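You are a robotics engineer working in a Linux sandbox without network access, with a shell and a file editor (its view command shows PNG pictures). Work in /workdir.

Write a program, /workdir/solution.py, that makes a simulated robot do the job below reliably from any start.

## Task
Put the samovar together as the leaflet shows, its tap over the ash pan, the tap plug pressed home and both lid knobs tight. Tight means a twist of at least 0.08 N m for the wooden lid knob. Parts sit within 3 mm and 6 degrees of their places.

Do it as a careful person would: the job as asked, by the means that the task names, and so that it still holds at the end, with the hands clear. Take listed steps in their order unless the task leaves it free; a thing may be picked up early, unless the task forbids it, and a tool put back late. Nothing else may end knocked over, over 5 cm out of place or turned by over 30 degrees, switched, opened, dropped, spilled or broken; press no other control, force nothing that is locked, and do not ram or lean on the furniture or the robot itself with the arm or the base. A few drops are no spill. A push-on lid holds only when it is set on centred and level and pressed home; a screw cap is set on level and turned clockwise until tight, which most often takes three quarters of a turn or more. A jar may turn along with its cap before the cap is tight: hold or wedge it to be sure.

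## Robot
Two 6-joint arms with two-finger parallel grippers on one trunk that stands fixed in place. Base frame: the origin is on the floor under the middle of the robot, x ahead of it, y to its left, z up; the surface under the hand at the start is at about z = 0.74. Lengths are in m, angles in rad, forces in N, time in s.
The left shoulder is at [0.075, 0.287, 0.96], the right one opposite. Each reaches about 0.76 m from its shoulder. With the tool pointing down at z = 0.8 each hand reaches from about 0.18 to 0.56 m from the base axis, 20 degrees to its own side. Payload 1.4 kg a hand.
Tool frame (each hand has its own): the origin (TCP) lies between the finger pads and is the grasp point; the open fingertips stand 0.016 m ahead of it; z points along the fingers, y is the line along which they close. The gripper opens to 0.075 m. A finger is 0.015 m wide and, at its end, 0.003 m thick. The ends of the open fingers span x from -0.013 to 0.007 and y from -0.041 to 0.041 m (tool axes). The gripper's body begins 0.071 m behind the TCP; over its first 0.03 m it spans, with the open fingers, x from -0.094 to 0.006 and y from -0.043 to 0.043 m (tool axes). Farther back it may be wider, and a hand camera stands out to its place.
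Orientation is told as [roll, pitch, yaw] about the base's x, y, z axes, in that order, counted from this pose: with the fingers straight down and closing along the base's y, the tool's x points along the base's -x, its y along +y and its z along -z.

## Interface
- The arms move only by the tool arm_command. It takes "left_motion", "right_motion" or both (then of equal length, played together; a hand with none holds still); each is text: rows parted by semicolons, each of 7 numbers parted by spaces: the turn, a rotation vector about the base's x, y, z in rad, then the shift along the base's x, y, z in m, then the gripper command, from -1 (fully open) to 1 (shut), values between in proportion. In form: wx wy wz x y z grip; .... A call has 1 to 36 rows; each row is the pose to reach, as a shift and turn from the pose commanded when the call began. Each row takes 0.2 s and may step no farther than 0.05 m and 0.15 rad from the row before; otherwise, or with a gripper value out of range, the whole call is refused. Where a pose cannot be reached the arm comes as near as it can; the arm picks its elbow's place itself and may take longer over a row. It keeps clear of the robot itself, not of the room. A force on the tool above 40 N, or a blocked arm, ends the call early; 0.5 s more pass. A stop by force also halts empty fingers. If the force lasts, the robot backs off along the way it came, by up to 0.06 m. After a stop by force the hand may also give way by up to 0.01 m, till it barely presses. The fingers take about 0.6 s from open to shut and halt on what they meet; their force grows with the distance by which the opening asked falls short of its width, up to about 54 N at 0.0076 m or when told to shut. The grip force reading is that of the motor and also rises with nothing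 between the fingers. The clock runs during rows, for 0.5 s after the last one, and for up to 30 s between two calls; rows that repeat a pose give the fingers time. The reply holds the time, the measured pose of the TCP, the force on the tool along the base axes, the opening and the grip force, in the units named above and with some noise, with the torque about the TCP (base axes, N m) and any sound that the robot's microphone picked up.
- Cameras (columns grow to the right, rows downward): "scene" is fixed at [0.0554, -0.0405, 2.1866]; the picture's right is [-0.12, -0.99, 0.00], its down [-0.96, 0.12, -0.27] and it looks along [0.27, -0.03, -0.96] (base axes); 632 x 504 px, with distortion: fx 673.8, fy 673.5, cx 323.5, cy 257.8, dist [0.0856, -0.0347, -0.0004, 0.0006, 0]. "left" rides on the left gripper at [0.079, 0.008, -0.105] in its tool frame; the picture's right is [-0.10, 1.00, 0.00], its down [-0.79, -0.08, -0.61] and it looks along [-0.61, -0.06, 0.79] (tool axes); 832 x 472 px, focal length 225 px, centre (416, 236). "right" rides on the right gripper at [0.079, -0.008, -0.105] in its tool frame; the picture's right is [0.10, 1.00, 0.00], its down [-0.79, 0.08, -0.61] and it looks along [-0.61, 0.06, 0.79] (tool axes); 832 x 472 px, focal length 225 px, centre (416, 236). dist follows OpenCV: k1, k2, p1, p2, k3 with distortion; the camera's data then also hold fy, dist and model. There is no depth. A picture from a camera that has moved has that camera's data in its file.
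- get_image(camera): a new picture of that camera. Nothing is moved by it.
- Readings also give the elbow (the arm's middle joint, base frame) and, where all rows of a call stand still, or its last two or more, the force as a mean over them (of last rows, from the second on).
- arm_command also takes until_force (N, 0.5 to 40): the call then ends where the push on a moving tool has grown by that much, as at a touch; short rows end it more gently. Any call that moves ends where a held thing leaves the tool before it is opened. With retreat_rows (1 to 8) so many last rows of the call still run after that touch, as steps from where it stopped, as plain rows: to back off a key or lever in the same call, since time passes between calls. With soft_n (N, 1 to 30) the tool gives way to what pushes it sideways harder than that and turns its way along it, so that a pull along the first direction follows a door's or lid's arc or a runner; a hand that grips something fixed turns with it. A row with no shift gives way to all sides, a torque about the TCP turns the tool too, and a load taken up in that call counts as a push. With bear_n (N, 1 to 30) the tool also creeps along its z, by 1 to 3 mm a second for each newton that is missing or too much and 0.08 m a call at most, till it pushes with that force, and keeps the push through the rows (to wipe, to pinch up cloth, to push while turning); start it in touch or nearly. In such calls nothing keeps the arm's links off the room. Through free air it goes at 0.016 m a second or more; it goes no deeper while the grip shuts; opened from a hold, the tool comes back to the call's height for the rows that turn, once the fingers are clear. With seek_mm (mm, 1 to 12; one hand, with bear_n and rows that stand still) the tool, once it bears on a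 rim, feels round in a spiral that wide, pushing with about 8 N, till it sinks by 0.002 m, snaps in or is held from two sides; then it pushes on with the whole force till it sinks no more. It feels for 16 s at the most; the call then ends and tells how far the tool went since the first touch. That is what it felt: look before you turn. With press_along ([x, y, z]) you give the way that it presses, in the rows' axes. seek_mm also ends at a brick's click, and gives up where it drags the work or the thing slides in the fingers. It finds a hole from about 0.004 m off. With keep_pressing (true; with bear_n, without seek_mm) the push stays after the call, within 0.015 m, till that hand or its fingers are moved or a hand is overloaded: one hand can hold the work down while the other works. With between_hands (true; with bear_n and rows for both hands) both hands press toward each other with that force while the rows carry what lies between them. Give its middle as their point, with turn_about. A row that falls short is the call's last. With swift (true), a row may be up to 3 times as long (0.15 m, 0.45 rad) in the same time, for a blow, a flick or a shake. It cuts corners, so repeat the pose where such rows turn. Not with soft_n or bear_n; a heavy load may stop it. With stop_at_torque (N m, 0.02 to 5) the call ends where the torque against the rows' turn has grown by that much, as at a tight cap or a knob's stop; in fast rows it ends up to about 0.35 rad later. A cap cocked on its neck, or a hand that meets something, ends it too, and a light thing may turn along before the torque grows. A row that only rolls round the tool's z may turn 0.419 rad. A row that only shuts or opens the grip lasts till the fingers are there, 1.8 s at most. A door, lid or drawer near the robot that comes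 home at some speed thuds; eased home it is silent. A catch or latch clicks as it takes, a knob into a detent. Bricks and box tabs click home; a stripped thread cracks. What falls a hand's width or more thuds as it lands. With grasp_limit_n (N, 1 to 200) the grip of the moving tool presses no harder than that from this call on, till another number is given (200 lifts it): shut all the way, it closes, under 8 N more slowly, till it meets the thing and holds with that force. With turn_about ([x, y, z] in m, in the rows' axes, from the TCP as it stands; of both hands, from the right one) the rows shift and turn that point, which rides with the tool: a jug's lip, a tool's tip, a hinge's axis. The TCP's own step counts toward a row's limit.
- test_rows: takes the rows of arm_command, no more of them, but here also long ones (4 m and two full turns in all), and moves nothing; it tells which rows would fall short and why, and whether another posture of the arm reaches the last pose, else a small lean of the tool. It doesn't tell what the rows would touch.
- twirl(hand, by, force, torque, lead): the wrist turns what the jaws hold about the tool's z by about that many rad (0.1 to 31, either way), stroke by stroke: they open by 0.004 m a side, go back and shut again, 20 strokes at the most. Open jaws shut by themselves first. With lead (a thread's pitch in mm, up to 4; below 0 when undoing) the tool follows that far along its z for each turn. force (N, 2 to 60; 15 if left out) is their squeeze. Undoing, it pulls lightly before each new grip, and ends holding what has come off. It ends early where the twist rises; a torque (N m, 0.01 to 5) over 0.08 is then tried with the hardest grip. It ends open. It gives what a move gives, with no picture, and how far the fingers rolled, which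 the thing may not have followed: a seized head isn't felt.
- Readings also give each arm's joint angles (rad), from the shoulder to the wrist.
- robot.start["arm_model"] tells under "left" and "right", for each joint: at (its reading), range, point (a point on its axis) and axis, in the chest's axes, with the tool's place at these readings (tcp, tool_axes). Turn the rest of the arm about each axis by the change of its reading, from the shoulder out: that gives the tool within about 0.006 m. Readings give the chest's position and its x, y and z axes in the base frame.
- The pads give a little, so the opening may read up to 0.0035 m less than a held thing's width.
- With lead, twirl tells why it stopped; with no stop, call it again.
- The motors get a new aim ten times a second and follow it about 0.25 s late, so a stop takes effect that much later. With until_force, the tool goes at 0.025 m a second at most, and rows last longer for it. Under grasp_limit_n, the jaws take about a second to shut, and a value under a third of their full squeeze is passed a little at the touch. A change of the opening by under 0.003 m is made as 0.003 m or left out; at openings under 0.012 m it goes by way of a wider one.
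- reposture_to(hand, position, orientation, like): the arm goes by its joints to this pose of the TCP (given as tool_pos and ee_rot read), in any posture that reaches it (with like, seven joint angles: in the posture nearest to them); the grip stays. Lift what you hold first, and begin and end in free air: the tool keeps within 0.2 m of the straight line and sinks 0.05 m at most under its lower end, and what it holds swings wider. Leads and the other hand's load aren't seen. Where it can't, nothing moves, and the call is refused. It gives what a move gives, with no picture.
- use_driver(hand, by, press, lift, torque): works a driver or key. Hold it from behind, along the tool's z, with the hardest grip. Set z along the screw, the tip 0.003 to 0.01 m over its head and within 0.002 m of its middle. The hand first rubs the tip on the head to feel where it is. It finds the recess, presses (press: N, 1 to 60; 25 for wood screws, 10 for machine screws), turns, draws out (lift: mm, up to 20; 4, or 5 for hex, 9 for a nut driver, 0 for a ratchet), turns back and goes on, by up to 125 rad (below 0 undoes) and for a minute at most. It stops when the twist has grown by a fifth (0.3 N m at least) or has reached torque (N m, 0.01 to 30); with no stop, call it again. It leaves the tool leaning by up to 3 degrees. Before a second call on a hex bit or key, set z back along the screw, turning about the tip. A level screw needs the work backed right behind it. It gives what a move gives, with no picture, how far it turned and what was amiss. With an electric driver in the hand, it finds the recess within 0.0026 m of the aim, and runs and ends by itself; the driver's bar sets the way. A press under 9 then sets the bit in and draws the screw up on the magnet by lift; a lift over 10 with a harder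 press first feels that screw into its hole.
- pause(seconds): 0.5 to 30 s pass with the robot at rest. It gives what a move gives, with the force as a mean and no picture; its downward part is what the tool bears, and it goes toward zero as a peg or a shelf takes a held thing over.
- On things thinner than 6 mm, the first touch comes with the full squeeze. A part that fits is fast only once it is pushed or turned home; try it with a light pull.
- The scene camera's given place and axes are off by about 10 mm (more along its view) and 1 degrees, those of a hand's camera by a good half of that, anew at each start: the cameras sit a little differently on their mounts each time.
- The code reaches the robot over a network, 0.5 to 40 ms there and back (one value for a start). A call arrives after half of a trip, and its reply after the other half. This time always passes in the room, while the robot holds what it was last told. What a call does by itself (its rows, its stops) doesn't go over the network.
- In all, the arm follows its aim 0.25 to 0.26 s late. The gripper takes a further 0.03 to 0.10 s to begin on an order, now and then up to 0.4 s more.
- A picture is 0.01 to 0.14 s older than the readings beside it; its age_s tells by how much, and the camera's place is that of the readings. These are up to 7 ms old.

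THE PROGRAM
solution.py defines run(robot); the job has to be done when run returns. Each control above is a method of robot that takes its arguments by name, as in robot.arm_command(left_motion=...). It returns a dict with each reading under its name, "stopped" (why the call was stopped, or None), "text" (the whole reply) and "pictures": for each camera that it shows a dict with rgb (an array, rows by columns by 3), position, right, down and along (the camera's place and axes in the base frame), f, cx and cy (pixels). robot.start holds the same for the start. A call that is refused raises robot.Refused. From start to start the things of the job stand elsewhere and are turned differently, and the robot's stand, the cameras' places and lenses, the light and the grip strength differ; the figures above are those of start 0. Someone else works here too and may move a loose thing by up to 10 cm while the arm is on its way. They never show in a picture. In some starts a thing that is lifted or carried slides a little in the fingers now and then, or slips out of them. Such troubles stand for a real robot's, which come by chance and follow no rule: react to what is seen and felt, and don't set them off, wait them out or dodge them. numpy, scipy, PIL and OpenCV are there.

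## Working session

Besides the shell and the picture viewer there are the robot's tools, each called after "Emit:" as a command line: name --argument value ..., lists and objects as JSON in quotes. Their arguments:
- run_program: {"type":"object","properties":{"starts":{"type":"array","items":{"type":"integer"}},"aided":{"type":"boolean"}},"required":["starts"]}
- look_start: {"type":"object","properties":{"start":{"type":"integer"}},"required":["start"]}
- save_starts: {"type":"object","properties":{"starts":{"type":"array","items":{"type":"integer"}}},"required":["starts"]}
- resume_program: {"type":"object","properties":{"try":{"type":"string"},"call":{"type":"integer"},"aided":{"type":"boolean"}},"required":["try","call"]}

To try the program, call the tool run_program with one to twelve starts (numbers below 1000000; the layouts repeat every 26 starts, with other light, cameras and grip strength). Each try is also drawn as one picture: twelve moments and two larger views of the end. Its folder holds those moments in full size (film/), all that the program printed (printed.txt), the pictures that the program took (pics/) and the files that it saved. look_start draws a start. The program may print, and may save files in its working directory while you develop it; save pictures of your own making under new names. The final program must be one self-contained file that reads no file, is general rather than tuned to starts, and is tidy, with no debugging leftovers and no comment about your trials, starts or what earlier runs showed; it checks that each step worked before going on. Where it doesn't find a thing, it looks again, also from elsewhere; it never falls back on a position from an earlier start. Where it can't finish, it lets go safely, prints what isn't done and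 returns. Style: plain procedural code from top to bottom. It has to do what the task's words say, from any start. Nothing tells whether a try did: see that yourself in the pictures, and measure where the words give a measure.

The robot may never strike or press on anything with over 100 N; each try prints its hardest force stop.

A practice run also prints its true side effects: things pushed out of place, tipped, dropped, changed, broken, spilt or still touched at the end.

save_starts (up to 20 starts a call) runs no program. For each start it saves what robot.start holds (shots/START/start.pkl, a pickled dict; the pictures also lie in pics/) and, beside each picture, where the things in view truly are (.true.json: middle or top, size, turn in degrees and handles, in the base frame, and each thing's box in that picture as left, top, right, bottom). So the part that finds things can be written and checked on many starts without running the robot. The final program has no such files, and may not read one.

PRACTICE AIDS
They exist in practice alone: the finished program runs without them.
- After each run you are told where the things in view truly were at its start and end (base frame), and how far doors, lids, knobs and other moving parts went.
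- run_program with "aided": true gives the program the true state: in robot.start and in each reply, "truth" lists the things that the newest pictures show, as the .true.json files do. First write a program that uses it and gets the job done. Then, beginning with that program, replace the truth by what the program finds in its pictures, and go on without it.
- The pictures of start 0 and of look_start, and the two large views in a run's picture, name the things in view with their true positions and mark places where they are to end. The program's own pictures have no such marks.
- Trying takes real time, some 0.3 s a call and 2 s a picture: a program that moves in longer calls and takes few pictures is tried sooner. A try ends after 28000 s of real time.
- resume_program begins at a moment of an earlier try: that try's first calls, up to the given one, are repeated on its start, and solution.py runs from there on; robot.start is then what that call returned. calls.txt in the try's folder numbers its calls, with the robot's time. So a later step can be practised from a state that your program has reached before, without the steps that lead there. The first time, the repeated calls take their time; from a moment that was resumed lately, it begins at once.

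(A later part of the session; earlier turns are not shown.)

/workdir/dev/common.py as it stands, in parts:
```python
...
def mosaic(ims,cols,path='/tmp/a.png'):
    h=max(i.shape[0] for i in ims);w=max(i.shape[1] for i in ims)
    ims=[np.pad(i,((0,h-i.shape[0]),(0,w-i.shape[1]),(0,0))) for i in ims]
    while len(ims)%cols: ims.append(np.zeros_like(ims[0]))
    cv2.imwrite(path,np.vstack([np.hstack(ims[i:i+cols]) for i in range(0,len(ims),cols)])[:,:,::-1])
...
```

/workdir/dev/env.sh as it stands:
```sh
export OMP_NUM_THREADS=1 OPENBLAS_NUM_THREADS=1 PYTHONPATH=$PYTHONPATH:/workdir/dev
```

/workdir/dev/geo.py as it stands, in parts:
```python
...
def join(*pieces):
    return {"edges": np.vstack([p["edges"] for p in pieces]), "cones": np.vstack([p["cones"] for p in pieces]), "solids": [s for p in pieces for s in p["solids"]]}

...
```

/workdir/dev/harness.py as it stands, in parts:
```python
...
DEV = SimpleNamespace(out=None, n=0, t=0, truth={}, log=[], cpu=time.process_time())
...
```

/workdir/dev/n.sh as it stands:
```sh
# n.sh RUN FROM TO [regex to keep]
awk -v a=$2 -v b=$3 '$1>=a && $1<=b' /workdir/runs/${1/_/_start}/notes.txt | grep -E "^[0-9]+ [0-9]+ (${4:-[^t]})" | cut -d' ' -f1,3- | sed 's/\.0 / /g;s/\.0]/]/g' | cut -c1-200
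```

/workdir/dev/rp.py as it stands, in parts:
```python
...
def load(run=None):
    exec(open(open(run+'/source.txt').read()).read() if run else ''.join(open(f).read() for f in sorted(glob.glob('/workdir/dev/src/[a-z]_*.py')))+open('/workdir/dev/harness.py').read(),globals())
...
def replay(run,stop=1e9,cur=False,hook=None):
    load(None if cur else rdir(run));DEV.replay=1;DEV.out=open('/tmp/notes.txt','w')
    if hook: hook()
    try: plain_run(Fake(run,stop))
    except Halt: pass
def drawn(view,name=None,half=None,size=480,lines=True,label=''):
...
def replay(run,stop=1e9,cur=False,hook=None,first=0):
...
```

```bash
cd /workdir/runs; ls -la --time-style=full-iso 028*| grep -v state_ | head -40; cd ../dev; ./n.sh 028_2 106 215 'hold|slide|versus|entered|TROUBLE|REPLY|vantage|grip|plan' | cut -c1-170
```

```text
028_start1:
total 4512
drwxr-xr-x  2 agent agent    4096 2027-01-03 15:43:47.980129051 +0000 .
drwxr-xr-x 63 agent agent    4096 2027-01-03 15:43:47.940129049 +0000 ..
-rw-r--r--  1 agent agent   16493 1970-01-01 00:00:00.000000000 +0000 calls.txt
-rw-r--r--  1 agent agent 1259397 1970-01-01 00:00:00.000000000 +0000 film.png
-rw-r--r--  1 agent agent  175408 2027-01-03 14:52:58.833506801 +0000 notes.txt
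-rw-r--r--  1 agent agent     156 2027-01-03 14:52:58.833506801 +0000 printed.txt
-rw-r--r--  1 agent agent  102929 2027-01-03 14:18:27.671733880 +0000 solution.py
-rw-r--r--  1 agent agent      30 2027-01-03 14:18:28.830393339 +0000 source.txt

028_start13:
total 4580
drwxr-xr-x  2 agent agent    4096 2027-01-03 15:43:47.984129051 +0000 .
drwxr-xr-x 63 agent agent    4096 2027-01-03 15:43:47.940129049 +0000 ..
-rw-r--r--  1 agent agent   19339 1970-01-01 00:00:00.000000000 +0000 calls.txt
-rw-r--r--  1 agent agent 1303642 1970-01-01 00:00:00.000000000 +0000 film.png
-rw-r--r--  1 agent agent  199819 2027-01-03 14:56:54.985516761 +0000 notes.txt
-rw-r--r--  1 agent agent     191 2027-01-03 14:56:54.985516761 +0000 printed.txt
-rw-r--r--  1 agent agent  102929 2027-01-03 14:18:28.230787010 +0000 solution.py
-rw-r--r--  1 agent agent      30 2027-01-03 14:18:29.595883166 +0000 source.txt

028_start14:
total 4808
drwxr-xr-x  2 agent agent    4096 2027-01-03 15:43:47.980129051 +0000 .
drwxr-xr-x 63 agent agent    4096 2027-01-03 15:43:47.940129049 +0000 ..
-rw-r--r--  1 agent agent   20489 1970-01-01 00:00:00.000000000 +0000 calls.txt
-rw-r--r--  1 agent agent 1298051 1970-01-01 00:00:00.000000000 +0000 film.png
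-rw-r--r--  1 agent agent  218097 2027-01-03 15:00:08.097524907 +0000 notes.txt
-rw-r--r--  1 agent agent     223 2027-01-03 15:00:08.101524907 +0000 printed.txt
-rw-r--r--  1 agent agent  102929 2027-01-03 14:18:28.467742969 +0000 solution.py
-rw-r--r--  1 agent agent      30 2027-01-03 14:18:29.764360207 +0000 source.txt

028_start2:
total 2660
drwxr-xr-x  2 agent agent    4096 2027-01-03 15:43:47.984129051 +0000 .
drwxr-xr-x 63 agent agent    4096 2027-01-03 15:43:47.940129049 +0000 ..
-rw-r--r--  1 agent agent   11810 1970-01-01 00:00:00.000000000 +0000 calls.txt
-rw-r--r--  1 agent agent 1352797 1970-01-01 00:00:00.000000000 +0000 film.png
-rw-r--r--  1 agent agent  146783 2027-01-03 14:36:34.577465287 +0000 notes.txt
106 plan pan 0.01 left 25.00 True [29.4 -1.9] [5 26 38 -2 1 9] [-42 34 17 30 24 80]
115 grip pan 17.30 17.00 57.00
118 slide pan 0.46 0.46 0.00
118 hold pan 17.30 [0.1 -1.4 -1.1] [-0.4 -0.3 -0] tilt 0.29 z 33.71 mass 0.08
120 slide pan 0.58 0.61 0.00
120 hold pan 17.30 [0.2 -1.1 0.7] [2 -0.1 -0.1] tilt 2.26 z 25.56 mass 0.08
120 vantage right 0.31 19.33 1.74
123 slide pan 0.41 0.45 0.00
123 hold pan 17.30 [0.2 -1.1 1.3] [2.7 -0.1 -0.1] tilt 2.94 z 26.47 mass 0.08
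126 slide pan 0.41 0.40 4.00
126 hold pan 17.30 [0.2 -1.2 1.3] [2.7 -0.1 -0.1] tilt 0.59 z 15.80 mass 0.08
129 slide pan 0.40 0.40 4.00
129 hold pan 17.30 [0.2 -1.2 1.3] [2.7 -0.1 -0.1] tilt 0.73 z 16.42 mass 0.08
132 slide pan 0.40 0.40 4.00
132 hold pan 17.30 [0.2 -1.2 1.3] [2.7 -0.1 -0.1] tilt 0.84 z 16.77 mass 0.08
135 slide pan 0.41 0.41 4.00
135 hold pan 17.30 [0.2 -1.2 1.3] [2.7 -0.1 -0.1] tilt 0.59 z 16.60 mass 0.08
135 versus pan true [-1.9 -124.7 11] yaw 1 tilt 3 mine [-0.3 -126.2 16.7] [0.4 -0.4 0.8]
136 entered [-0.5 -98.5 1.8]
142 slide pan 0.39 0.43 4.00
142 hold pan 17.30 [0.2 -1.7 -0.2] [0.7 -0 -0.1] tilt 2.20 z 15.23 mass 0.08
145 slide pan 0.40 0.49 -4.00
145 hold pan 17.30 [0.2 -1.2 1.7] [3.1 -0 -0] tilt 2.34 z 20.48 mass 0.08
148 slide pan 0.37 0.41 4.00
148 hold pan 17.30 [0.1 -1.8 -0.2] [0.7 0 0.1] tilt 2.19 z 15.30 mass 0.09
151 slide pan 0.38 0.50 -4.00
151 hold pan 17.30 [0.1 -1.2 2.1] [3.6 0 0.1] tilt 2.93 z 20.76 mass 0.09
154 slide pan 0.37 0.41 4.00
154 hold pan 17.30 [-0 -1.8 -0.2] [0.7 0.1 0.2] tilt 2.35 z 15.38 mass 0.09
157 slide pan 0.39 0.49 -4.00
157 hold pan 17.30 [-0 -1.2 1.7] [3.1 0.1 0.2] tilt 2.25 z 20.55 mass 0.09
160 slide pan 0.37 0.41 4.00
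160 hold pan 17.30 [-0.1 -1.8 -0.2] [0.7 0.1 0.3] tilt 2.06 z 15.60 mass 0.09
160 versus pan true [-4.3 -130.4 11] yaw 0 tilt 3 mine [-0.9 -127.4 15.7] [-2 -0.4 1]
161 entered [0.8 -95 1]
167 slide pan 0.41 0.49 -4.00
167 hold pan 17.30 [-0.1 -1.1 2.1] [3.6 0.1 0.3] tilt 2.81 z 19.83 mass 0.09
170 slide pan 0.36 0.44 4.00
170 hold pan 17.30 [-0.2 -1.8 -0.2] [0.7 0.2 0.4] tilt 3.49 z 12.82 mass 0.09
173 slide pan 0.41 0.49 -4.00
173 hold pan 17.30 [-0.1 -1.1 2] [3.5 0.2 0.4] tilt 2.15 z 18.87 mass 0.09
176 slide pan 0.38 0.43 4.00
176 hold pan 17.30 [-0.2 -1.7 -0.2] [0.7 0.2 0.4] tilt 3.07 z 13.24 mass 0.09
179 slide pan 0.41 0.48 -4.00
179 hold pan 17.30 [-0.2 -1 2.2] [3.7 0.2 0.4] tilt 2.20 z 18.72 mass 0.09
182 slide pan 0.36 0.43 4.00
182 hold pan 17.30 [-0.2 -1.7 -0.2] [0.7 0.2 0.5] tilt 3.53 z 12.57 mass 0.09
185 slide pan 0.41 0.43 0.00
185 hold pan 17.30 [-0.2 -1.7 -0.2] [0.7 0.2 0.5] tilt 1.08 z 16.74 mass 0.09
185 versus pan true [-4 -127 13] yaw -1 tilt 2 mine [-2.1 -126.7 17] [-0.9 0.8 0.9]
186 entered [-1 -98.1 1.8]
192 slide pan 0.42 0.48 -4.00
192 hold pan 17.30 [-0.2 -1.1 1.9] [3.3 0.2 0.5] tilt 2.65 z 18.88 mass 0.09
195 slide pan 0.39 0.43 4.00
195 hold pan 17.30 [-0.3 -1.7 -0.2] [0.7 0.3 0.6] tilt 2.44 z 13.54 mass 0.09
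198 slide pan 0.38 0.48 -4.00
198 hold pan 17.30 [-0.3 -1.1 2.1] [3.5 0.2 0.5] tilt 3.14 z 19.65 mass 0.09
201 slide pan 0.39 0.43 4.00
201 hold pan 17.30 [-0.4 -1.8 -0.2] [0.7 0.3 0.6] tilt 2.36 z 13.41 mass 0.09
204 slide pan 0.39 0.39 0.00
204 hold pan 17.30 [-0.4 -1.8 -0.2] [0.7 0.3 0.6] tilt 0.28 z 17.09 mass 0.09
204 versus pan true [0.4 -132.7 15] yaw -1 tilt 1 mine [0.1 -127.3 17.4] [0.1 -0.1 0.4]
205 entered [0.7 -91.1 3.6]
211 slide pan 0.40 0.47 -4.00
211 hold pan 17.30 [-0.3 -1.1 1.9] [3.4 0.3 0.6] tilt 2.57 z 19.49 mass 0.09
214 slide pan 0.39 0.44 4.00
214 hold pan 17.30 [-0.3 -1.7 -0.3] [0.7 0.4 0.5] tilt 2.72 z 14.16 mass 0.09
```

```bash
cd /workdir/dev; ls -la ../runs/*/log.pkl | awk '{print $5, $9}' | tail -22; df -h /workdir /tmp | cat; cat rp.py; tail -3 ../runs/027_start2/notes.txt | cut -c1-200
```

```text
10281615 ../runs/009_start5/log.pkl
10298407 ../runs/009_start6/log.pkl
10314928 ../runs/009_start7/log.pkl
10495889 ../runs/009_start8/log.pkl
18558678 ../runs/010_start0/log.pkl
22763884 ../runs/010_start3/log.pkl
22439228 ../runs/011_start3/log.pkl
18236515 ../runs/012_start0/log.pkl
1183029 ../runs/013_start0/log.pkl
4432057 ../runs/015_start0/log.pkl
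28979265 ../runs/016_start4/log.pkl
30058699 ../runs/017_start0/log.pkl
9792609 ../runs/018_start0/log.pkl
3328164 ../runs/019_start0/log.pkl
3328478 ../runs/019_start3/log.pkl
1709517 ../runs/020_start0/log.pkl
32012388 ../runs/021_start0/log.pkl
14586834 ../runs/022_start14/log.pkl
22291590 ../runs/022_start5/log.pkl
40695846 ../runs/023_start14/log.pkl
38791555 ../runs/027_start1/log.pkl
38281963 ../runs/027_start2/log.pkl
Filesystem      Size  Used Avail Use% Mounted on
/dev/vda        252G  2.3G   79G   3% /
/dev/vda        252G  2.3G   79G   3% /
"""replay: exec(open('rp.py').read()); replay(run, stop=call number, cur=True for the current sources)"""
import glob,pickle,io,sys
class Halt(BaseException): pass
def load(run=None):
    exec(open(open(run+'/source.txt').read()).read() if run else ''.join(open(f).read() for f in sorted(glob.glob('/workdir/dev/src/[a-z]_*.py')))+open('/workdir/dev/harness.py').read(),globals())
def rdir(run): return sorted(glob.glob('/workdir/runs/'+run.replace('_','_start')))[-1]
def entries(run):
    f=open(rdir(run)+'/log.pkl','rb')
    while True:
        try: yield pickle.load(f)
        except EOFError: return
class Fake:
    class Refused(Exception): pass
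    def __init__(s,run,stop): s.it=entries(run);s.start=next(s.it);s.stop=stop;keep_truth(s.start)
    def __getattr__(s,k):
        def call(**kw):
            if DEV.n>=s.stop: raise Halt
            DEV.n+=1;k0,kw0,r=next(s.it,(None,)*3)
            if k0!=k or kw0.get('camera')!=kw.get('camera') or set(kw0)!=set(kw): print('diverged at',DEV.n,k0,k);raise Halt
            if isinstance(r,str): raise s.Refused(r)
            for p in r['pictures'].values(): p['rgb']=cv2.imdecode(p['rgb'],1);DEV.rgb=p['rgb'];DEV.cam=kw.get('camera')
            DEV.t=r.get('time',DEV.t);DEV.last=r
            if k=='get_image': keep_truth(r)
            return r
        return call
def replay(run,stop=1e9,cur=False,hook=None):
    load(None if cur else rdir(run));DEV.replay=1;DEV.out=open('/tmp/notes.txt','w')
    if hook: hook()
    try: plain_run(Fake(run,stop))
    except Halt: pass
def drawn(view,name=None,half=None,size=480,lines=True,label=''):
    rgb=(255*(np.clip(view.fine,0,255)/255)**.7).astype('u1');W=inv(camera_frame(view.arm)[0])
    if name:
        p=apply(W@where(name),SHAPES[name].middle)[0];c=project(p);half=half or FOCAL*SHAPES[name].radius/norm(p)*1.7+15;s=size/2/half;dim=(size,size)
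    else: c=CENTRE;s=1;dim=(832,472)
    o=(np.array(dim)-1)/2;im=cv2.warpAffine(rgb,np.c_[np.eye(2)*s,o-s*c],dim,flags=cv2.INTER_CUBIC)
    for n in S.parent if lines else ():
        T=W@where(n)
        for u in (edge_pixels(outline(view,SHAPES[n],T,neighbours(view,n,T))[0],T)[0]-c)*s+o: cv2.circle(im,tuple(np.round(u).astype(int).tolist()),int(s>2.5),(255,0,0) if n==name or not name else (0,255,255),-1)
    im=im[::-1,::-1].copy();cv2.putText(im,str(label),(4,18),0,.6,(255,255,0),2);return im
from common import mosaic,plot
def state(run,n,cur=True):
    load(None if cur else rdir(run));DEV.replay=1;DEV.out=open('/tmp/notes.txt','w');vars(S).update(pickle.load(open(rdir(run)+'/state_%d.pkl'%n,'rb')),view={})
def gallery(run,name,calls,size=420,cols=3,cur=False,**kw):
    ims=[]
    def hook():
        global track
        t0=track
        def track(view,names=None):
            s=t0(view,names)
            if DEV.n in calls and len(ims)<len(calls): ims.append(drawn(view,name if isinstance(name,str) else name[calls.index(DEV.n)],size=size,label=DEV.n,**kw))
            return s
    replay(run,max(calls),cur,hook,first=min(calls)-1);mosaic(ims,cols)
def replay(run,stop=1e9,cur=False,hook=None,first=0):
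    global begin,survey,compare,choose_site
    load(None if cur else rdir(run));DEV.replay=1;DEV.out=open('/tmp/notes.txt','w')
    ns=sorted(int(f.split('_')[-1][:-4]) for f in glob.glob(rdir(run)+'/state_*.pkl'))
    resumed='def survey(): pass' in open(open(rdir(run)+'/source.txt').read()).read()
    fake=Fake(run,stop);DEV.n=ns[0] if resumed else 0
    ok=[n for n in ns if n<=max(first,DEV.n) and (lambda s:s['focus']==list(STEPS)[min(len(s['done']),11)])(pickle.load(open(rdir(run)+'/state_%d.pkl'%n,'rb')))]
    if ok:
        while DEV.n<ok[-1]:
            e=next(fake.it);DEV.n+=1
            if e[0]=='get_image': keep_truth(e[2])
        def begin(robot): vars(S).update(pickle.load(open(rdir(run)+'/state_%d.pkl'%ok[-1],'rb')),robot=robot,view={})
        survey=compare=lambda:None;choose_site=lambda:[]
    if hook: hook()
    try: plain_run(fake)
    except Halt: pass
    except Trouble as e: print(e)
def gallery(run,name,calls,size=400,cols=4,cur=False,**kw):
    ims=[]
    def hook():
        global look
        l0=look
        def look(*hands,**k):
            s=l0(*hands,**k)
            if DEV.n in calls:
                for h in hands: ims.append(drawn(S.view[h],name if isinstance(name,str) else name[calls.index(DEV.n)],size=size,label='%d %s'%(DEV.n,h),**kw))
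            return s
    replay(run,max(calls),cur,hook,first=min(calls)-1);mosaic(ims,cols)
def mkstate(run,n):
    replay(run,n,first=n-1);pickle.dump({k: v for k, v in vars(S).items() if k not in ('robot', 'view', 'views')}, open(rdir(run)+'/mid_%d.pkl' % n, 'wb'))

def history(run,name,a=0,b=1e9):
    last=None
    for i,e in enumerate(entries(run)):
        if i>b: break
        r=e if i==0 else e[2]
        if i>=a and (i==0 or e[0]=='get_image'):
            now=[(t['centre'],t['yaw'],t['tilt']) for t in r.get('truth',[]) if TRUE_NAMES.get(t['name'])==name]
            if now and now!=last: print(i,*now);last=now
def rel(run,name,parent,a,b):
    for i,e in enumerate(entries(run)):
        if i>b: break
        if i and e[0]=='get_image':
            keep_truth(e[2])
            if i>=a and name in DEV.fresh:
                P=true_pose(DEV.truth[parent][0]);print(i,e[1]['camera'][0],*[str((inv(P)@true_pose(t))[:3,3]*1000)+' %.0f %.0f'%(np.degrees(yaw_of(inv(P)@true_pose(t))),t['tilt']) for t in DEV.truth[name]],P[:2,3]*1000,DEV.truth[parent][0]['yaw'])
ValueError: setting an array element with a sequence. The requested array has an inhomogeneous shape after 2 dimensions. The detected shape was (1, 3) + inhomogeneous part.

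175 330 VERDICT pan [-0.4 -0.5 -0.3] 0.00 0
```

```bash
cd /workdir/dev; . env.sh; ./n.sh 027_2 100 160 'hold|slide|versus|entered|TROUBLE|REPLY|vantage|grip|plan|CHECK' | cut -c1-170; ./n.sh 028_2 116 136 'track pan'
```

```text
100 grip firebox 65.80 68.40 56.70
103 slide firebox 0.70 0.70 0.00
103 hold firebox 65.60 [0.1 0.4 0.6] [0.3 -0 -1] tilt 0.25 z 36.19 mass 1.14
105 slide firebox 0.67 0.67 0.00
105 hold firebox 65.60 [0.1 0.4 0.7] [0.3 -0 -1] tilt 1.47 z 34.16 mass 1.15
113 vantage left 0.27 33.16 0.45
114 vantage right 0.25 25.12 0.79
117 CHECKPOINT pan
117 plan pan 0.26 left 25.00 True [29.6 -2.4] [26 44 3 38 23 90] [-43 35 15 30 24 80]
128 grip pan 17.30 17.00 57.00
131 slide pan 0.50 0.51 0.00
131 hold pan 17.30 [-0.3 -0.1 0.4] [0.6 -0.2 0.3] tilt 0.81 z 33.36 mass 0.08
133 slide pan 0.57 0.60 0.00
133 hold pan 17.30 [-0.2 0.3 1.5] [1.4 -0.1 0.2] tilt 0.59 z 25.43 mass 0.08
133 vantage right 0.32 24.92 2.22
136 slide pan 0.52 0.54 0.00
136 hold pan 17.30 [0.3 0.5 0.4] [0.3 -0.4 -0.4] tilt 0.91 z 24.22 mass 0.08
139 slide pan 0.51 0.50 0.00
139 hold pan 17.30 [0.2 0.5 0.3] [0.2 -0.4 -0.3] tilt 0.26 z 15.72 mass 0.08
142 slide pan 0.49 0.50 0.00
142 hold pan 17.30 [0.3 0.7 0.2] [0.1 -0.4 -0.3] tilt 0.40 z 15.83 mass 0.08
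145 slide pan 0.47 0.49 0.00
145 hold pan 17.30 [0.3 0.8 0.2] [0 -0.4 -0.3] tilt 0.68 z 16.25 mass 0.08
145 versus pan true [0.3 -124.7 16] yaw 2 tilt 0 mine [-0.1 -125.5 16.2] [0.5 -0.5 1.2]
146 entered [0.7 -90.1 2.3]
153 versus pan true [-0.4 -23.3 14] yaw -0 tilt 0 mine [0 -23.9 14.8] [-0.1 -0.1 -0.2]
158 versus pan true [-0.4 -23.3 14] yaw -0 tilt 0 mine [-0.2 -23.7 14.9] [0.8 0.2 0.4]
158 CHECKPOINT grate
158 plan grate -1.37 left 0.00 True [28.5 -4.4] [-11 37 16 33 -1 -6] [-56 50 -20 56 -1 -7]
116 track pan True 0.49 0.81 0.45 256.76 1.17 [-0.2 -0.6 -0.4 -3 -2.8 3]
120 track pan True 0.62 0.82 0.41 215.93 1.71 [0.1 0.3 1.9 42 2.2 -1.1]
123 track pan False 0.28 0.93 0.62 480.59 1.27 [0.1 0.4 -1.7 -29.3 2.1 0.2]
123 track pan True 0.62 0.83 0.41 215.65 0.47 [0 -0 0.6 11.8 0.8 0.1]
126 track pan False 0.24 0.90 0.80 608.91 3.16 [0 -0.1 -2.3 -43.5 -0.3 4.3]
129 track pan False 0.21 0.90 0.78 547.16 3.24 [-0 0.1 -2.3 -44.1 -0.9 3.5]
132 track pan False 0.22 0.90 0.77 535.21 3.48 [0 0.1 -2.6 -47 -0.8 4.5]
135 track pan False 0.22 0.91 0.79 585.27 3.31 [-0.1 0.3 -2.5 -44 -0.3 4]
```

```bash
cd /workdir/dev; cat > /tmp/sl.py <<'X'
import glob,re,numpy as np,sys
for f in sorted(glob.glob('/workdir/runs/0%s_*/notes.txt'%sys.argv[1])):
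    last=None;sl=None
    for l in open(f):
        w=l.split()
        if len(w)<3: continue
        if w[2]=='grip': last=None
        if w[2]=='slide': sl=l.strip().split(' ',3)[3]
        if w[2]=='hold':
            v=np.array(' '.join(re.findall(r'\[(.*?)\]',l)).split(),float)
            a,b=map(float,sl.split()[-3:-1])
            if b>max(a+.025,.36) and not ('028_start2' in f and int(w[0])>125): print(f.split('/')[3][:3]+'_'+f.split('/')[3][9:],w[0],sl,'' if last is None else (v-last).round(1),v if last is None else '')
            last=v
X
python /tmp/sl.py '2[68]' | cut -c1-130
```

```text
026_1 90 firebox 0.16 0.56 -4.00  [-4.1 -1.8 -0.  -2.7  5.5 -1. ]
026_1 143 pan 0.36 0.39 0.00  [-0.2  3.1  2.5  0.   0.4 -0.1]
026_1 145 pan 0.49 0.57 0.00 [ 0.2  1.9  0.7  1.8 -0.3  0.2] 
026_1 148 pan 0.51 0.56 0.00 [ 0.6  1.6 -1.6 -0.9 -0.2 -0.6] 
026_1 154 pan 0.53 0.56 0.00 [ 0.   0.2 -0.1 -0.1  0.1 -0.1] 
026_1 157 pan 0.51 0.54 0.00 [ 0.2  0.7  0.3  0.7 -0.1 -0.2] 
026_1 169 pan 0.52 0.56 0.00 [-0.1  0.3 -0.1 -0.1 -0.2  0.1] 
026_1 181 pan 0.51 0.54 0.00 [ 0.2 -0.2  0.3  0.3 -0.1 -0.1] 
026_1 205 pan 0.51 0.55 0.00 [ 0.  -0.2  0.2  0.4 -0.1  0. ] 
026_1 244 pan 0.54 0.57 0.00  [ 0.6  1.5  3.3  2.4 -0.5 -0.5]
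026_1 246 pan 0.43 0.47 0.00 [ 0.2 -1.6 -0.3 -1.8  0.2 -0.2] 
026_1 249 pan 0.40 0.46 4.00 [-0.1  0.8 -1.1 -1.1  0.4  0.2] 
026_1 252 pan 0.43 0.46 0.00 [ 0.2  0.6  0.4  0.8  0.2 -0.4] 
026_1 261 pan 0.42 0.46 0.00 [ 0.1  0.4  0.2  0.2  0.  -0.3] 
026_1 296 grate 0.49 0.52 8.00 [ 0.3 -2.4  0.9 -7.1 -0.1  0. ] 
026_1 299 grate 0.48 0.53 0.00 [ 0.   1.9 -1.   6.2  0.3  0. ] 
026_1 308 grate 0.50 0.54 0.00 [-0.1 -0.1  0.1  0.1  0.   0. ] 
026_1 423 plug 0.61 0.66 0.00 [ 0.3 -0.5  2.  -0.2  0.1  0. ] 
026_1 426 plug 0.55 0.58 0.00 [ 0.  -0.4 -0.1 -0.4  0.4  0.1] 
026_1 491 lid 0.40 0.48 -4.00 [ 0.4  0.9 -0.6 -0.5  0.6  0. ] 
026_1 494 lid 0.47 0.51 0.00 [ 0.5  0.9  0.5 -0.1  0.4 -0.3] 
026_1 497 lid 0.50 0.53 0.00 [ 0.2  0.2  0.1  0.   0.  -0.3] 
026_1 506 lid 0.51 0.54 0.00 [ 0.3  0.2  0.3  0.2 -0.2  0.1] 
026_1 515 lid 0.51 0.54 0.00 [ 0.1  0.  -0.2 -0.1  0.   0. ] 
026_1 588 knob 1 0.60 0.63 0.00 [-0.5 -0.4  0.4 -0.2  0.3  0. ] 
026_10 109 pan 0.24 0.42 8.00  [  0.8 -12.7 -22.9 -11.2  -0.7  -0.7]
026_10 111 pan 0.45 0.55 4.00 [-0.3 -3.3 -3.7 -5.8  0.   0.3] 
026_10 114 pan 0.54 0.59 0.00 [-0.3 -0.2 -1.4 -1.4  0.1  0.2] 
026_10 184 boiler 0.64 0.67 0.00  [ 0.7 -0.7  0.6 -0.1 -0.2 -0.1]
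026_10 192 boiler 0.56 0.59 0.00 [0.  0.2 0.  0.1 0.  0. ] 
026_10 195 boiler 0.55 0.60 0.00 [ 0.  -0.2 -0.4 -0.1  0.  -0.2] 
026_10 434 knob 2 0.67 0.70 0.00 [0.  0.2 0.  0.  0.  0. ] 
026_10 629 crown 0.52 0.55 0.00 [ 0.2 -0.3  0.  -0.1  0.3 -0.1] 
026_10 658 teapot 0.59 0.63 0.00 [ 0.7  0.2 -0.4  0.1 -0.4  0.3] 
026_10 670 teapot 0.52 0.55 0.00 [-0.2 -0.2 -0.2 -0.1 -0.1  0.1] 
026_10 710 strainer 0.39 0.43 0.00 [ 0.4  0.3  0.1 -0.1 -0.1  0. ] 
026_10 716 strainer 0.39 0.42 0.00 [ 0.2  0.2 -0.1 -0.1 -0.1  0. ] 
026_10 742 cap 0.63 0.66 0.00 [-0.3  0.4  0.8 -0.9 -0.5  0. ] 
026_10 745 cap 0.62 0.65 0.00 [-0.1  0.2 -0.1  0.2 -0.1  0. ] 
026_10 748 cap 0.60 0.63 0.00 [ 0.   0.1  0.1 -0.1 -0.2  0. ] 
026_10 754 cap 0.60 0.63 0.00 [ 0.   0.   0.   0.  -0.1  0. ] 
026_10 760 cap 0.59 0.62 0.00 [-0.1  0.   0.   0.   0.   0. ] 
026_14 153 pan 0.52 0.58 0.00 [-0.2  0.   1.   1.2 -0.2  0.3] 
026_14 198 pan 0.47 0.50 0.00 [ 0.2 -0.2  0.1  0.3 -0.3  0. ] 
026_14 249 pan 0.51 0.56 4.00  [-0.1  0.  -3.6 -3.5 -0.1  0.2]
026_14 251 pan 0.50 0.56 -8.00 [ 0.   1.5  4.7  6.5 -0.4  0.1] 
026_14 254 pan 0.42 0.49 0.00 [ 0.2 -1.2 -2.2 -3.7  0.2 -0.3] 
026_14 333 pan 0.51 0.60 16.00 [  0.   -5.1 -10.4 -16.   -0.3   0. ] 
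026_14 381 pan 0.52 0.56 0.00 [-0.1  0.6  0.8  1.2 -0.2  0.1] 
026_14 426 pan 0.49 0.52 0.00 [ 0.2 -0.1  0.1  0.2 -0.3  0. ] 
026_14 450 pan 0.50 0.53 0.00 [ 0.   0.  -0.1 -0.1  0.   0. ] 
026_8 154 pan 0.50 0.55 0.00 [ 0.   0.6  0.8  1.4 -0.   0.1] 
026_8 157 pan 0.35 0.41 -4.00 [ 0.1  1.   3.6  4.7  0.  -0.2] 
026_8 160 pan 0.29 0.40 8.00 [ 0.  -1.1 -3.7 -4.8  0.1  0. ] 
026_8 163 pan 0.39 0.42 4.00 [-0.1  0.1  0.   0.1  0.   0.2] 
026_8 175 pan 0.39 0.44 4.00 [ 0.   0.  -0.1 -0.1  0.   0.1] 
026_8 250 boiler 0.31 0.59 0.00 [-0.1  0.7 -3.6  0.3  0.1 -0.1] 
026_8 268 boiler 0.53 0.56 0.00 [ 0.3  0.2 -0.2  0.1 -0.1 -0.1] 
026_8 304 plug 0.56 0.61 0.00 [ 0.6 -0.1  1.1  0.  -0.3  0. ] 
026_8 319 plug 0.37 0.41 -4.00 [ 1.9  0.1 -1.9  0.1 -2.7  0. ] 
026_8 466 knob 1 0.52 0.61 0.00 [ 0.1 -0.7  1.1 -0.2  0.1  0. ] 
026_8 614 knob 2 0.58 0.61 0.00 [ 0.1 -0.2  0.2  0.   0.   0. ] 
026_8 861 strainer 0.40 0.43 0.00 [-0.3 -1.4 -0.2 -0.7  0.2  0. ] 
026_8 864 strainer 0.42 0.45 0.00 [-0.5 -0.4  0.4 -0.7  0.3  0. ] 
026_8 867 strainer 0.44 0.47 0.00 [-0.1  0.1 -0.1 -0.1  0.   0. ] 
026_8 876 strainer 0.41 0.47 0.00 [-0.1  0.   0.1 -0.1  0.1  0. ] 
026_8 879 strainer 0.45 0.48 0.00 [-0.1  0.1 -0.1  0.2  0.   0. ] 
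026_8 882 strainer 0.43 0.48 0.00 [-0.1  0.   0.1 -0.1  0.1  0. ] 
026_8 893 strainer 0.44 0.47 0.00 [ 0.   0.3 -0.1  0.3 -0.1  0. ] 
026_8 896 strainer 0.44 0.48 0.00 [ 0.  -0.1  0.1 -0.1  0.   0. ] 
026_8 899 strainer 0.43 0.47 0.00 [ 0.   0.   0.  -0.1 -0.1  0. ] 
026_8 905 strainer 0.44 0.47 0.00 [ 0.   0.   0.   0.  -0.1  0. ] 
026_8 908 strainer 0.45 0.48 0.00 [ 0.   0.  -0.1  0.  -0.1  0. ] 
026_8 944 cap 0.60 0.64 0.00 [ 0.1  0.   0.4  0.1 -0.3  0. ] 
028_1 105 pan 0.51 0.59 0.00 [-0.3  0.6  1.2  1.6 -0.3  0.5] 
028_1 108 pan 0.53 0.56 0.00 [ 0.   0.4 -1.3 -1.1  0.   0. ] 
028_1 111 pan 0.55 0.58 0.00 [ 0.3  0.3  0.3  0.3 -0.1 -0.2] 
028_1 150 grate 0.49 0.52 0.00 [-0.1 -0.4  0.  -0.1  0.1  0. ] 
028_1 200 boiler 0.55 0.59 0.00 [-1.1 -0.8 -1.2 -0.3  0.3 -0.3] 
028_1 283 lid 0.48 0.51 0.00 [ 0.2  0.1  0.1  0.5 -0.2 -0.3] 
028_1 289 lid 0.50 0.56 0.00 [ 0.   0.   0.4  0.  -0.1 -0.1] 
028_1 292 lid 0.52 0.55 0.00 [ 0.2  0.1 -0.4  0.   0.1  0. ] 
028_1 298 lid 0.51 0.54 0.00 [-0.1 -0.1  0.3  0.   0.  -0.1] 
028_1 651 strainer 0.52 0.55 0.00  [-0.9  1.7 -0.   0.7  0.3  0.2]
028_1 688 cap 0.61 0.65 0.00 [-1.4  1.6  0.9  0.  -0.4  0. ] 
028_13 106 pan 0.50 0.61 0.00 [-0.1  0.7  1.4  1.6  0.1  0.2] 
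028_13 115 pan 0.52 0.55 0.00 [ 0.3  0.1  0.2  0.6  0.  -0.4] 
028_13 165 grate 0.47 0.50 0.00 [-0.6 -0.2 -0.2 -0.1  0.3  0. ] 
028_13 227 plug 0.59 0.62 4.00  [-1.5  0.1  2.5  0.2  3.8  0.1]
028_13 232 plug 0.59 0.62 0.00 [ 1.2 -0.1 -1.6 -0.3 -2.8  0. ] 
028_13 283 lid 0.55 0.58 0.00 [-0.1 -0.5  0.3 -0.1  0.2 -0.5] 
028_13 757 strainer 0.52 0.57 0.00  [-0.5  1.6  0.6  0.4 -0.1 -0.4]
028_13 765 strainer 0.36 0.40 0.00 [ 0.4 -0.4 -0.3  0.   0.   0. ] 
028_13 768 strainer 0.38 0.42 0.00 [ 0.2 -0.3 -0.1  0.1  0.   0.1] 
028_13 771 strainer 0.39 0.42 0.00 [ 0.2 -0.2 -0.1 -0.1 -0.1  0. ] 
028_13 797 cap 0.57 0.65 0.00 [-1.2  0.2  1.3  0.7 -1.8  0. ] 
028_13 800 cap 0.57 0.60 0.00 [ 0.   0.1 -0.1  0.2 -0.4  0.1] 
028_14 40 pan 0.40 0.59 0.00 [ 0.1  0.5 -2.5  2.4  0.   0. ] 
028_14 209 boiler 0.53 0.56 0.00 [ 0.6  2.5  0.1  0.8 -0.2  0.1] 
028_14 218 boiler 0.46 0.49 0.00 [-1.1 -1.3 -0.3 -0.4  0.4  0. ] 
028_14 249 plug 0.61 0.65 8.00  [-2.5 -0.2  5.2 -0.2  6.7  0. ]
028_14 257 plug 0.56 0.59 0.00 [ 0.8  0.1 -1.4  0.1 -1.   0.2] 
028_14 260 plug 0.58 0.61 0.00 [ 0.   0.1  1.   0.1 -1.   0. ] 
028_14 272 plug 0.59 0.62 4.00 [-0.8 -0.1 -1.   0.   1.6  0.1] 
028_14 275 plug 0.55 0.60 0.00 [ 0.7  0.   0.9  0.  -1.4  0. ] 
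028_14 497 knob 2 0.57 0.60 0.00 [-0.2 -0.3  0.4 -0.1  0.1  0. ] 
028_14 714 strainer 0.42 0.48 8.00  [-2.6  6.   3.   8.3  3.5 -0.3]
028_14 719 strainer 0.34 0.38 0.00 [-0.2  1.   0.5  0.   0.   0. ] 
028_14 728 strainer 0.36 0.39 0.00 [ 0.  -0.3  0.1  0.   0.   0. ] 
028_14 816 strainer 0.56 0.60 0.00  [0.3 0.2 2.6 0.2 0.1 0.3]
028_2 120 pan 0.58 0.61 0.00 [ 0.1  0.3  1.8  2.4  0.2 -0.1] 
028_2 123 pan 0.41 0.45 0.00 [0.  0.  0.6 0.7 0.  0. ] 
```

```bash
cd /workdir/dev; . env.sh; cat > /tmp/g1.py <<'X'
exec(open('rp.py').read())
ims=[]
def hook():
    global follow_slide
    f0=follow_slide
    def follow_slide(views,name):
        if DEV.n in (133,145):
            for v in views[:1]:
                ims.append(drawn(v,name,size=640,half=75 if DEV.n==133 else 60,label=DEV.n,lines=False)); ims.append(drawn(v,name,size=640,half=75 if DEV.n==133 else 60,label=DEV.n))
            pickle.dump((views,{k: v for k, v in vars(S).items() if k not in ('robot', 'view', 'views')}),open('/tmp/pan_%d.pkl'%DEV.n,'wb'))
        f0(views,name)
replay('027_2',146,False,hook,first=120);mosaic(ims,2)
X
python /tmp/g1.py
```

```text
(no output)
```

View /tmp/a.png

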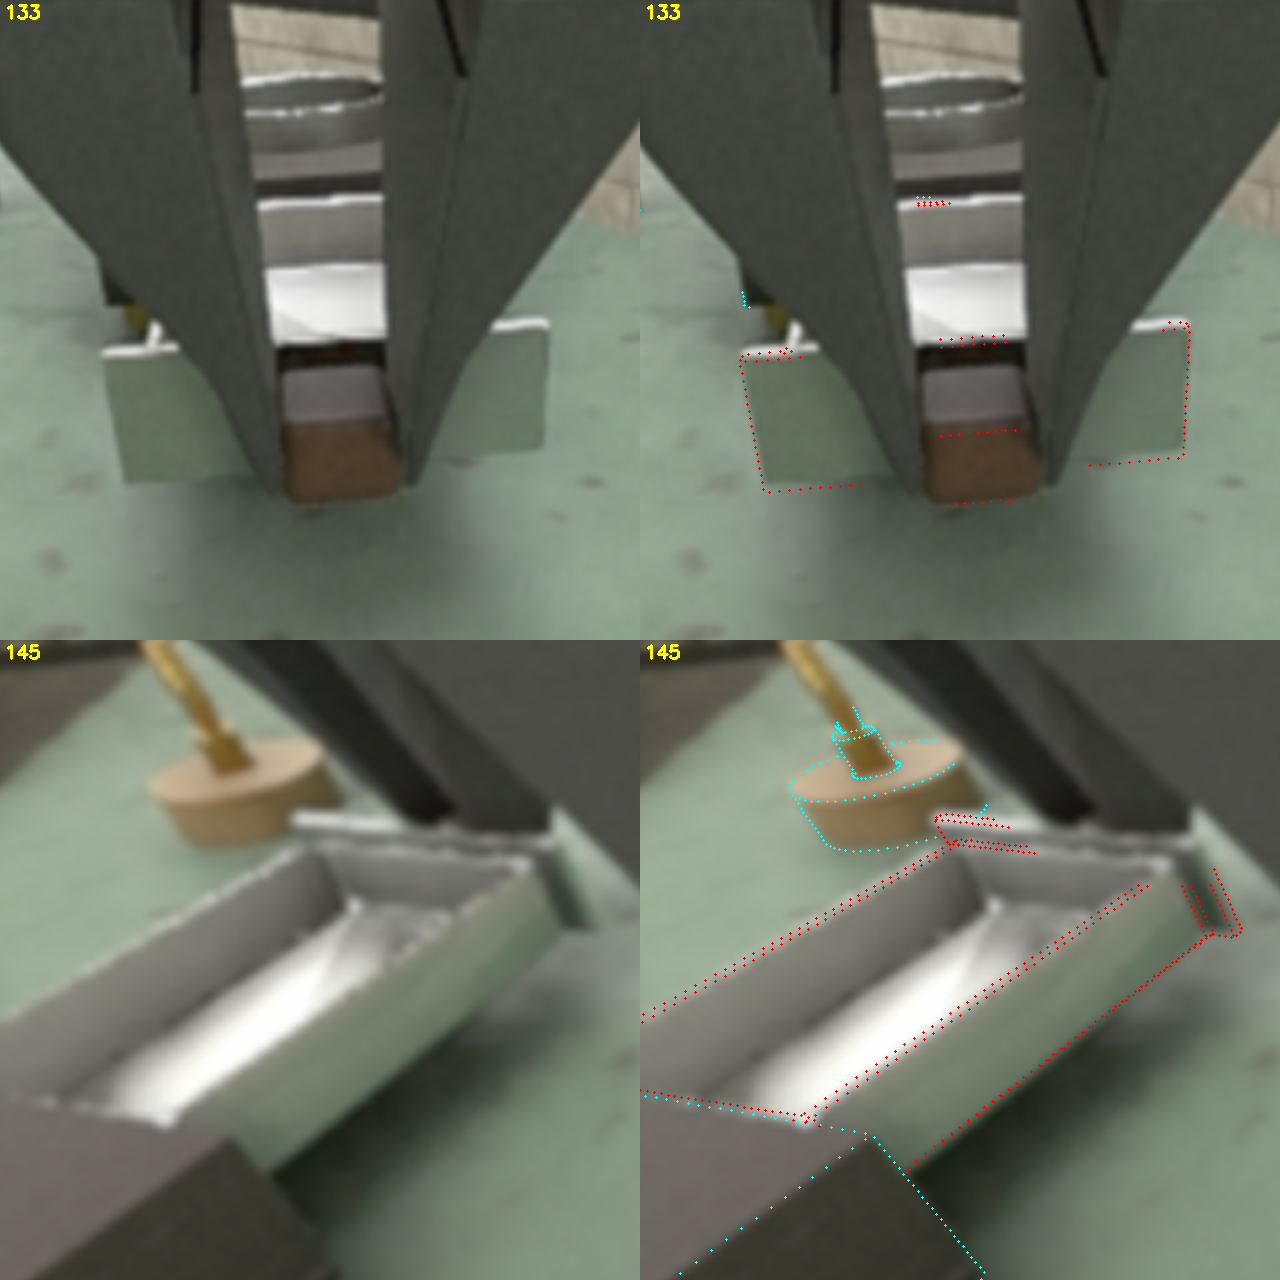

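```bash
cd /workdir/dev; . env.sh; cat > /tmp/g2.py <<'X'
exec(open('rp.py').read())
load();DEV.out=open('/tmp/notes.txt','w')
ims=[]
for n in 133,145:
    views,st=pickle.load(open('/tmp/pan_%d.pkl'%n,'rb'));vars(S).update(st)
    v=views[0];im=v.fine.astype('u1').copy();im[v.clear==0]=im[v.clear==0]*[1,.6,.6];ims.append(im[::-1,::-1].copy())
mosaic(ims,1)
X
python /tmp/g2.py
```

```text
(no output)
```

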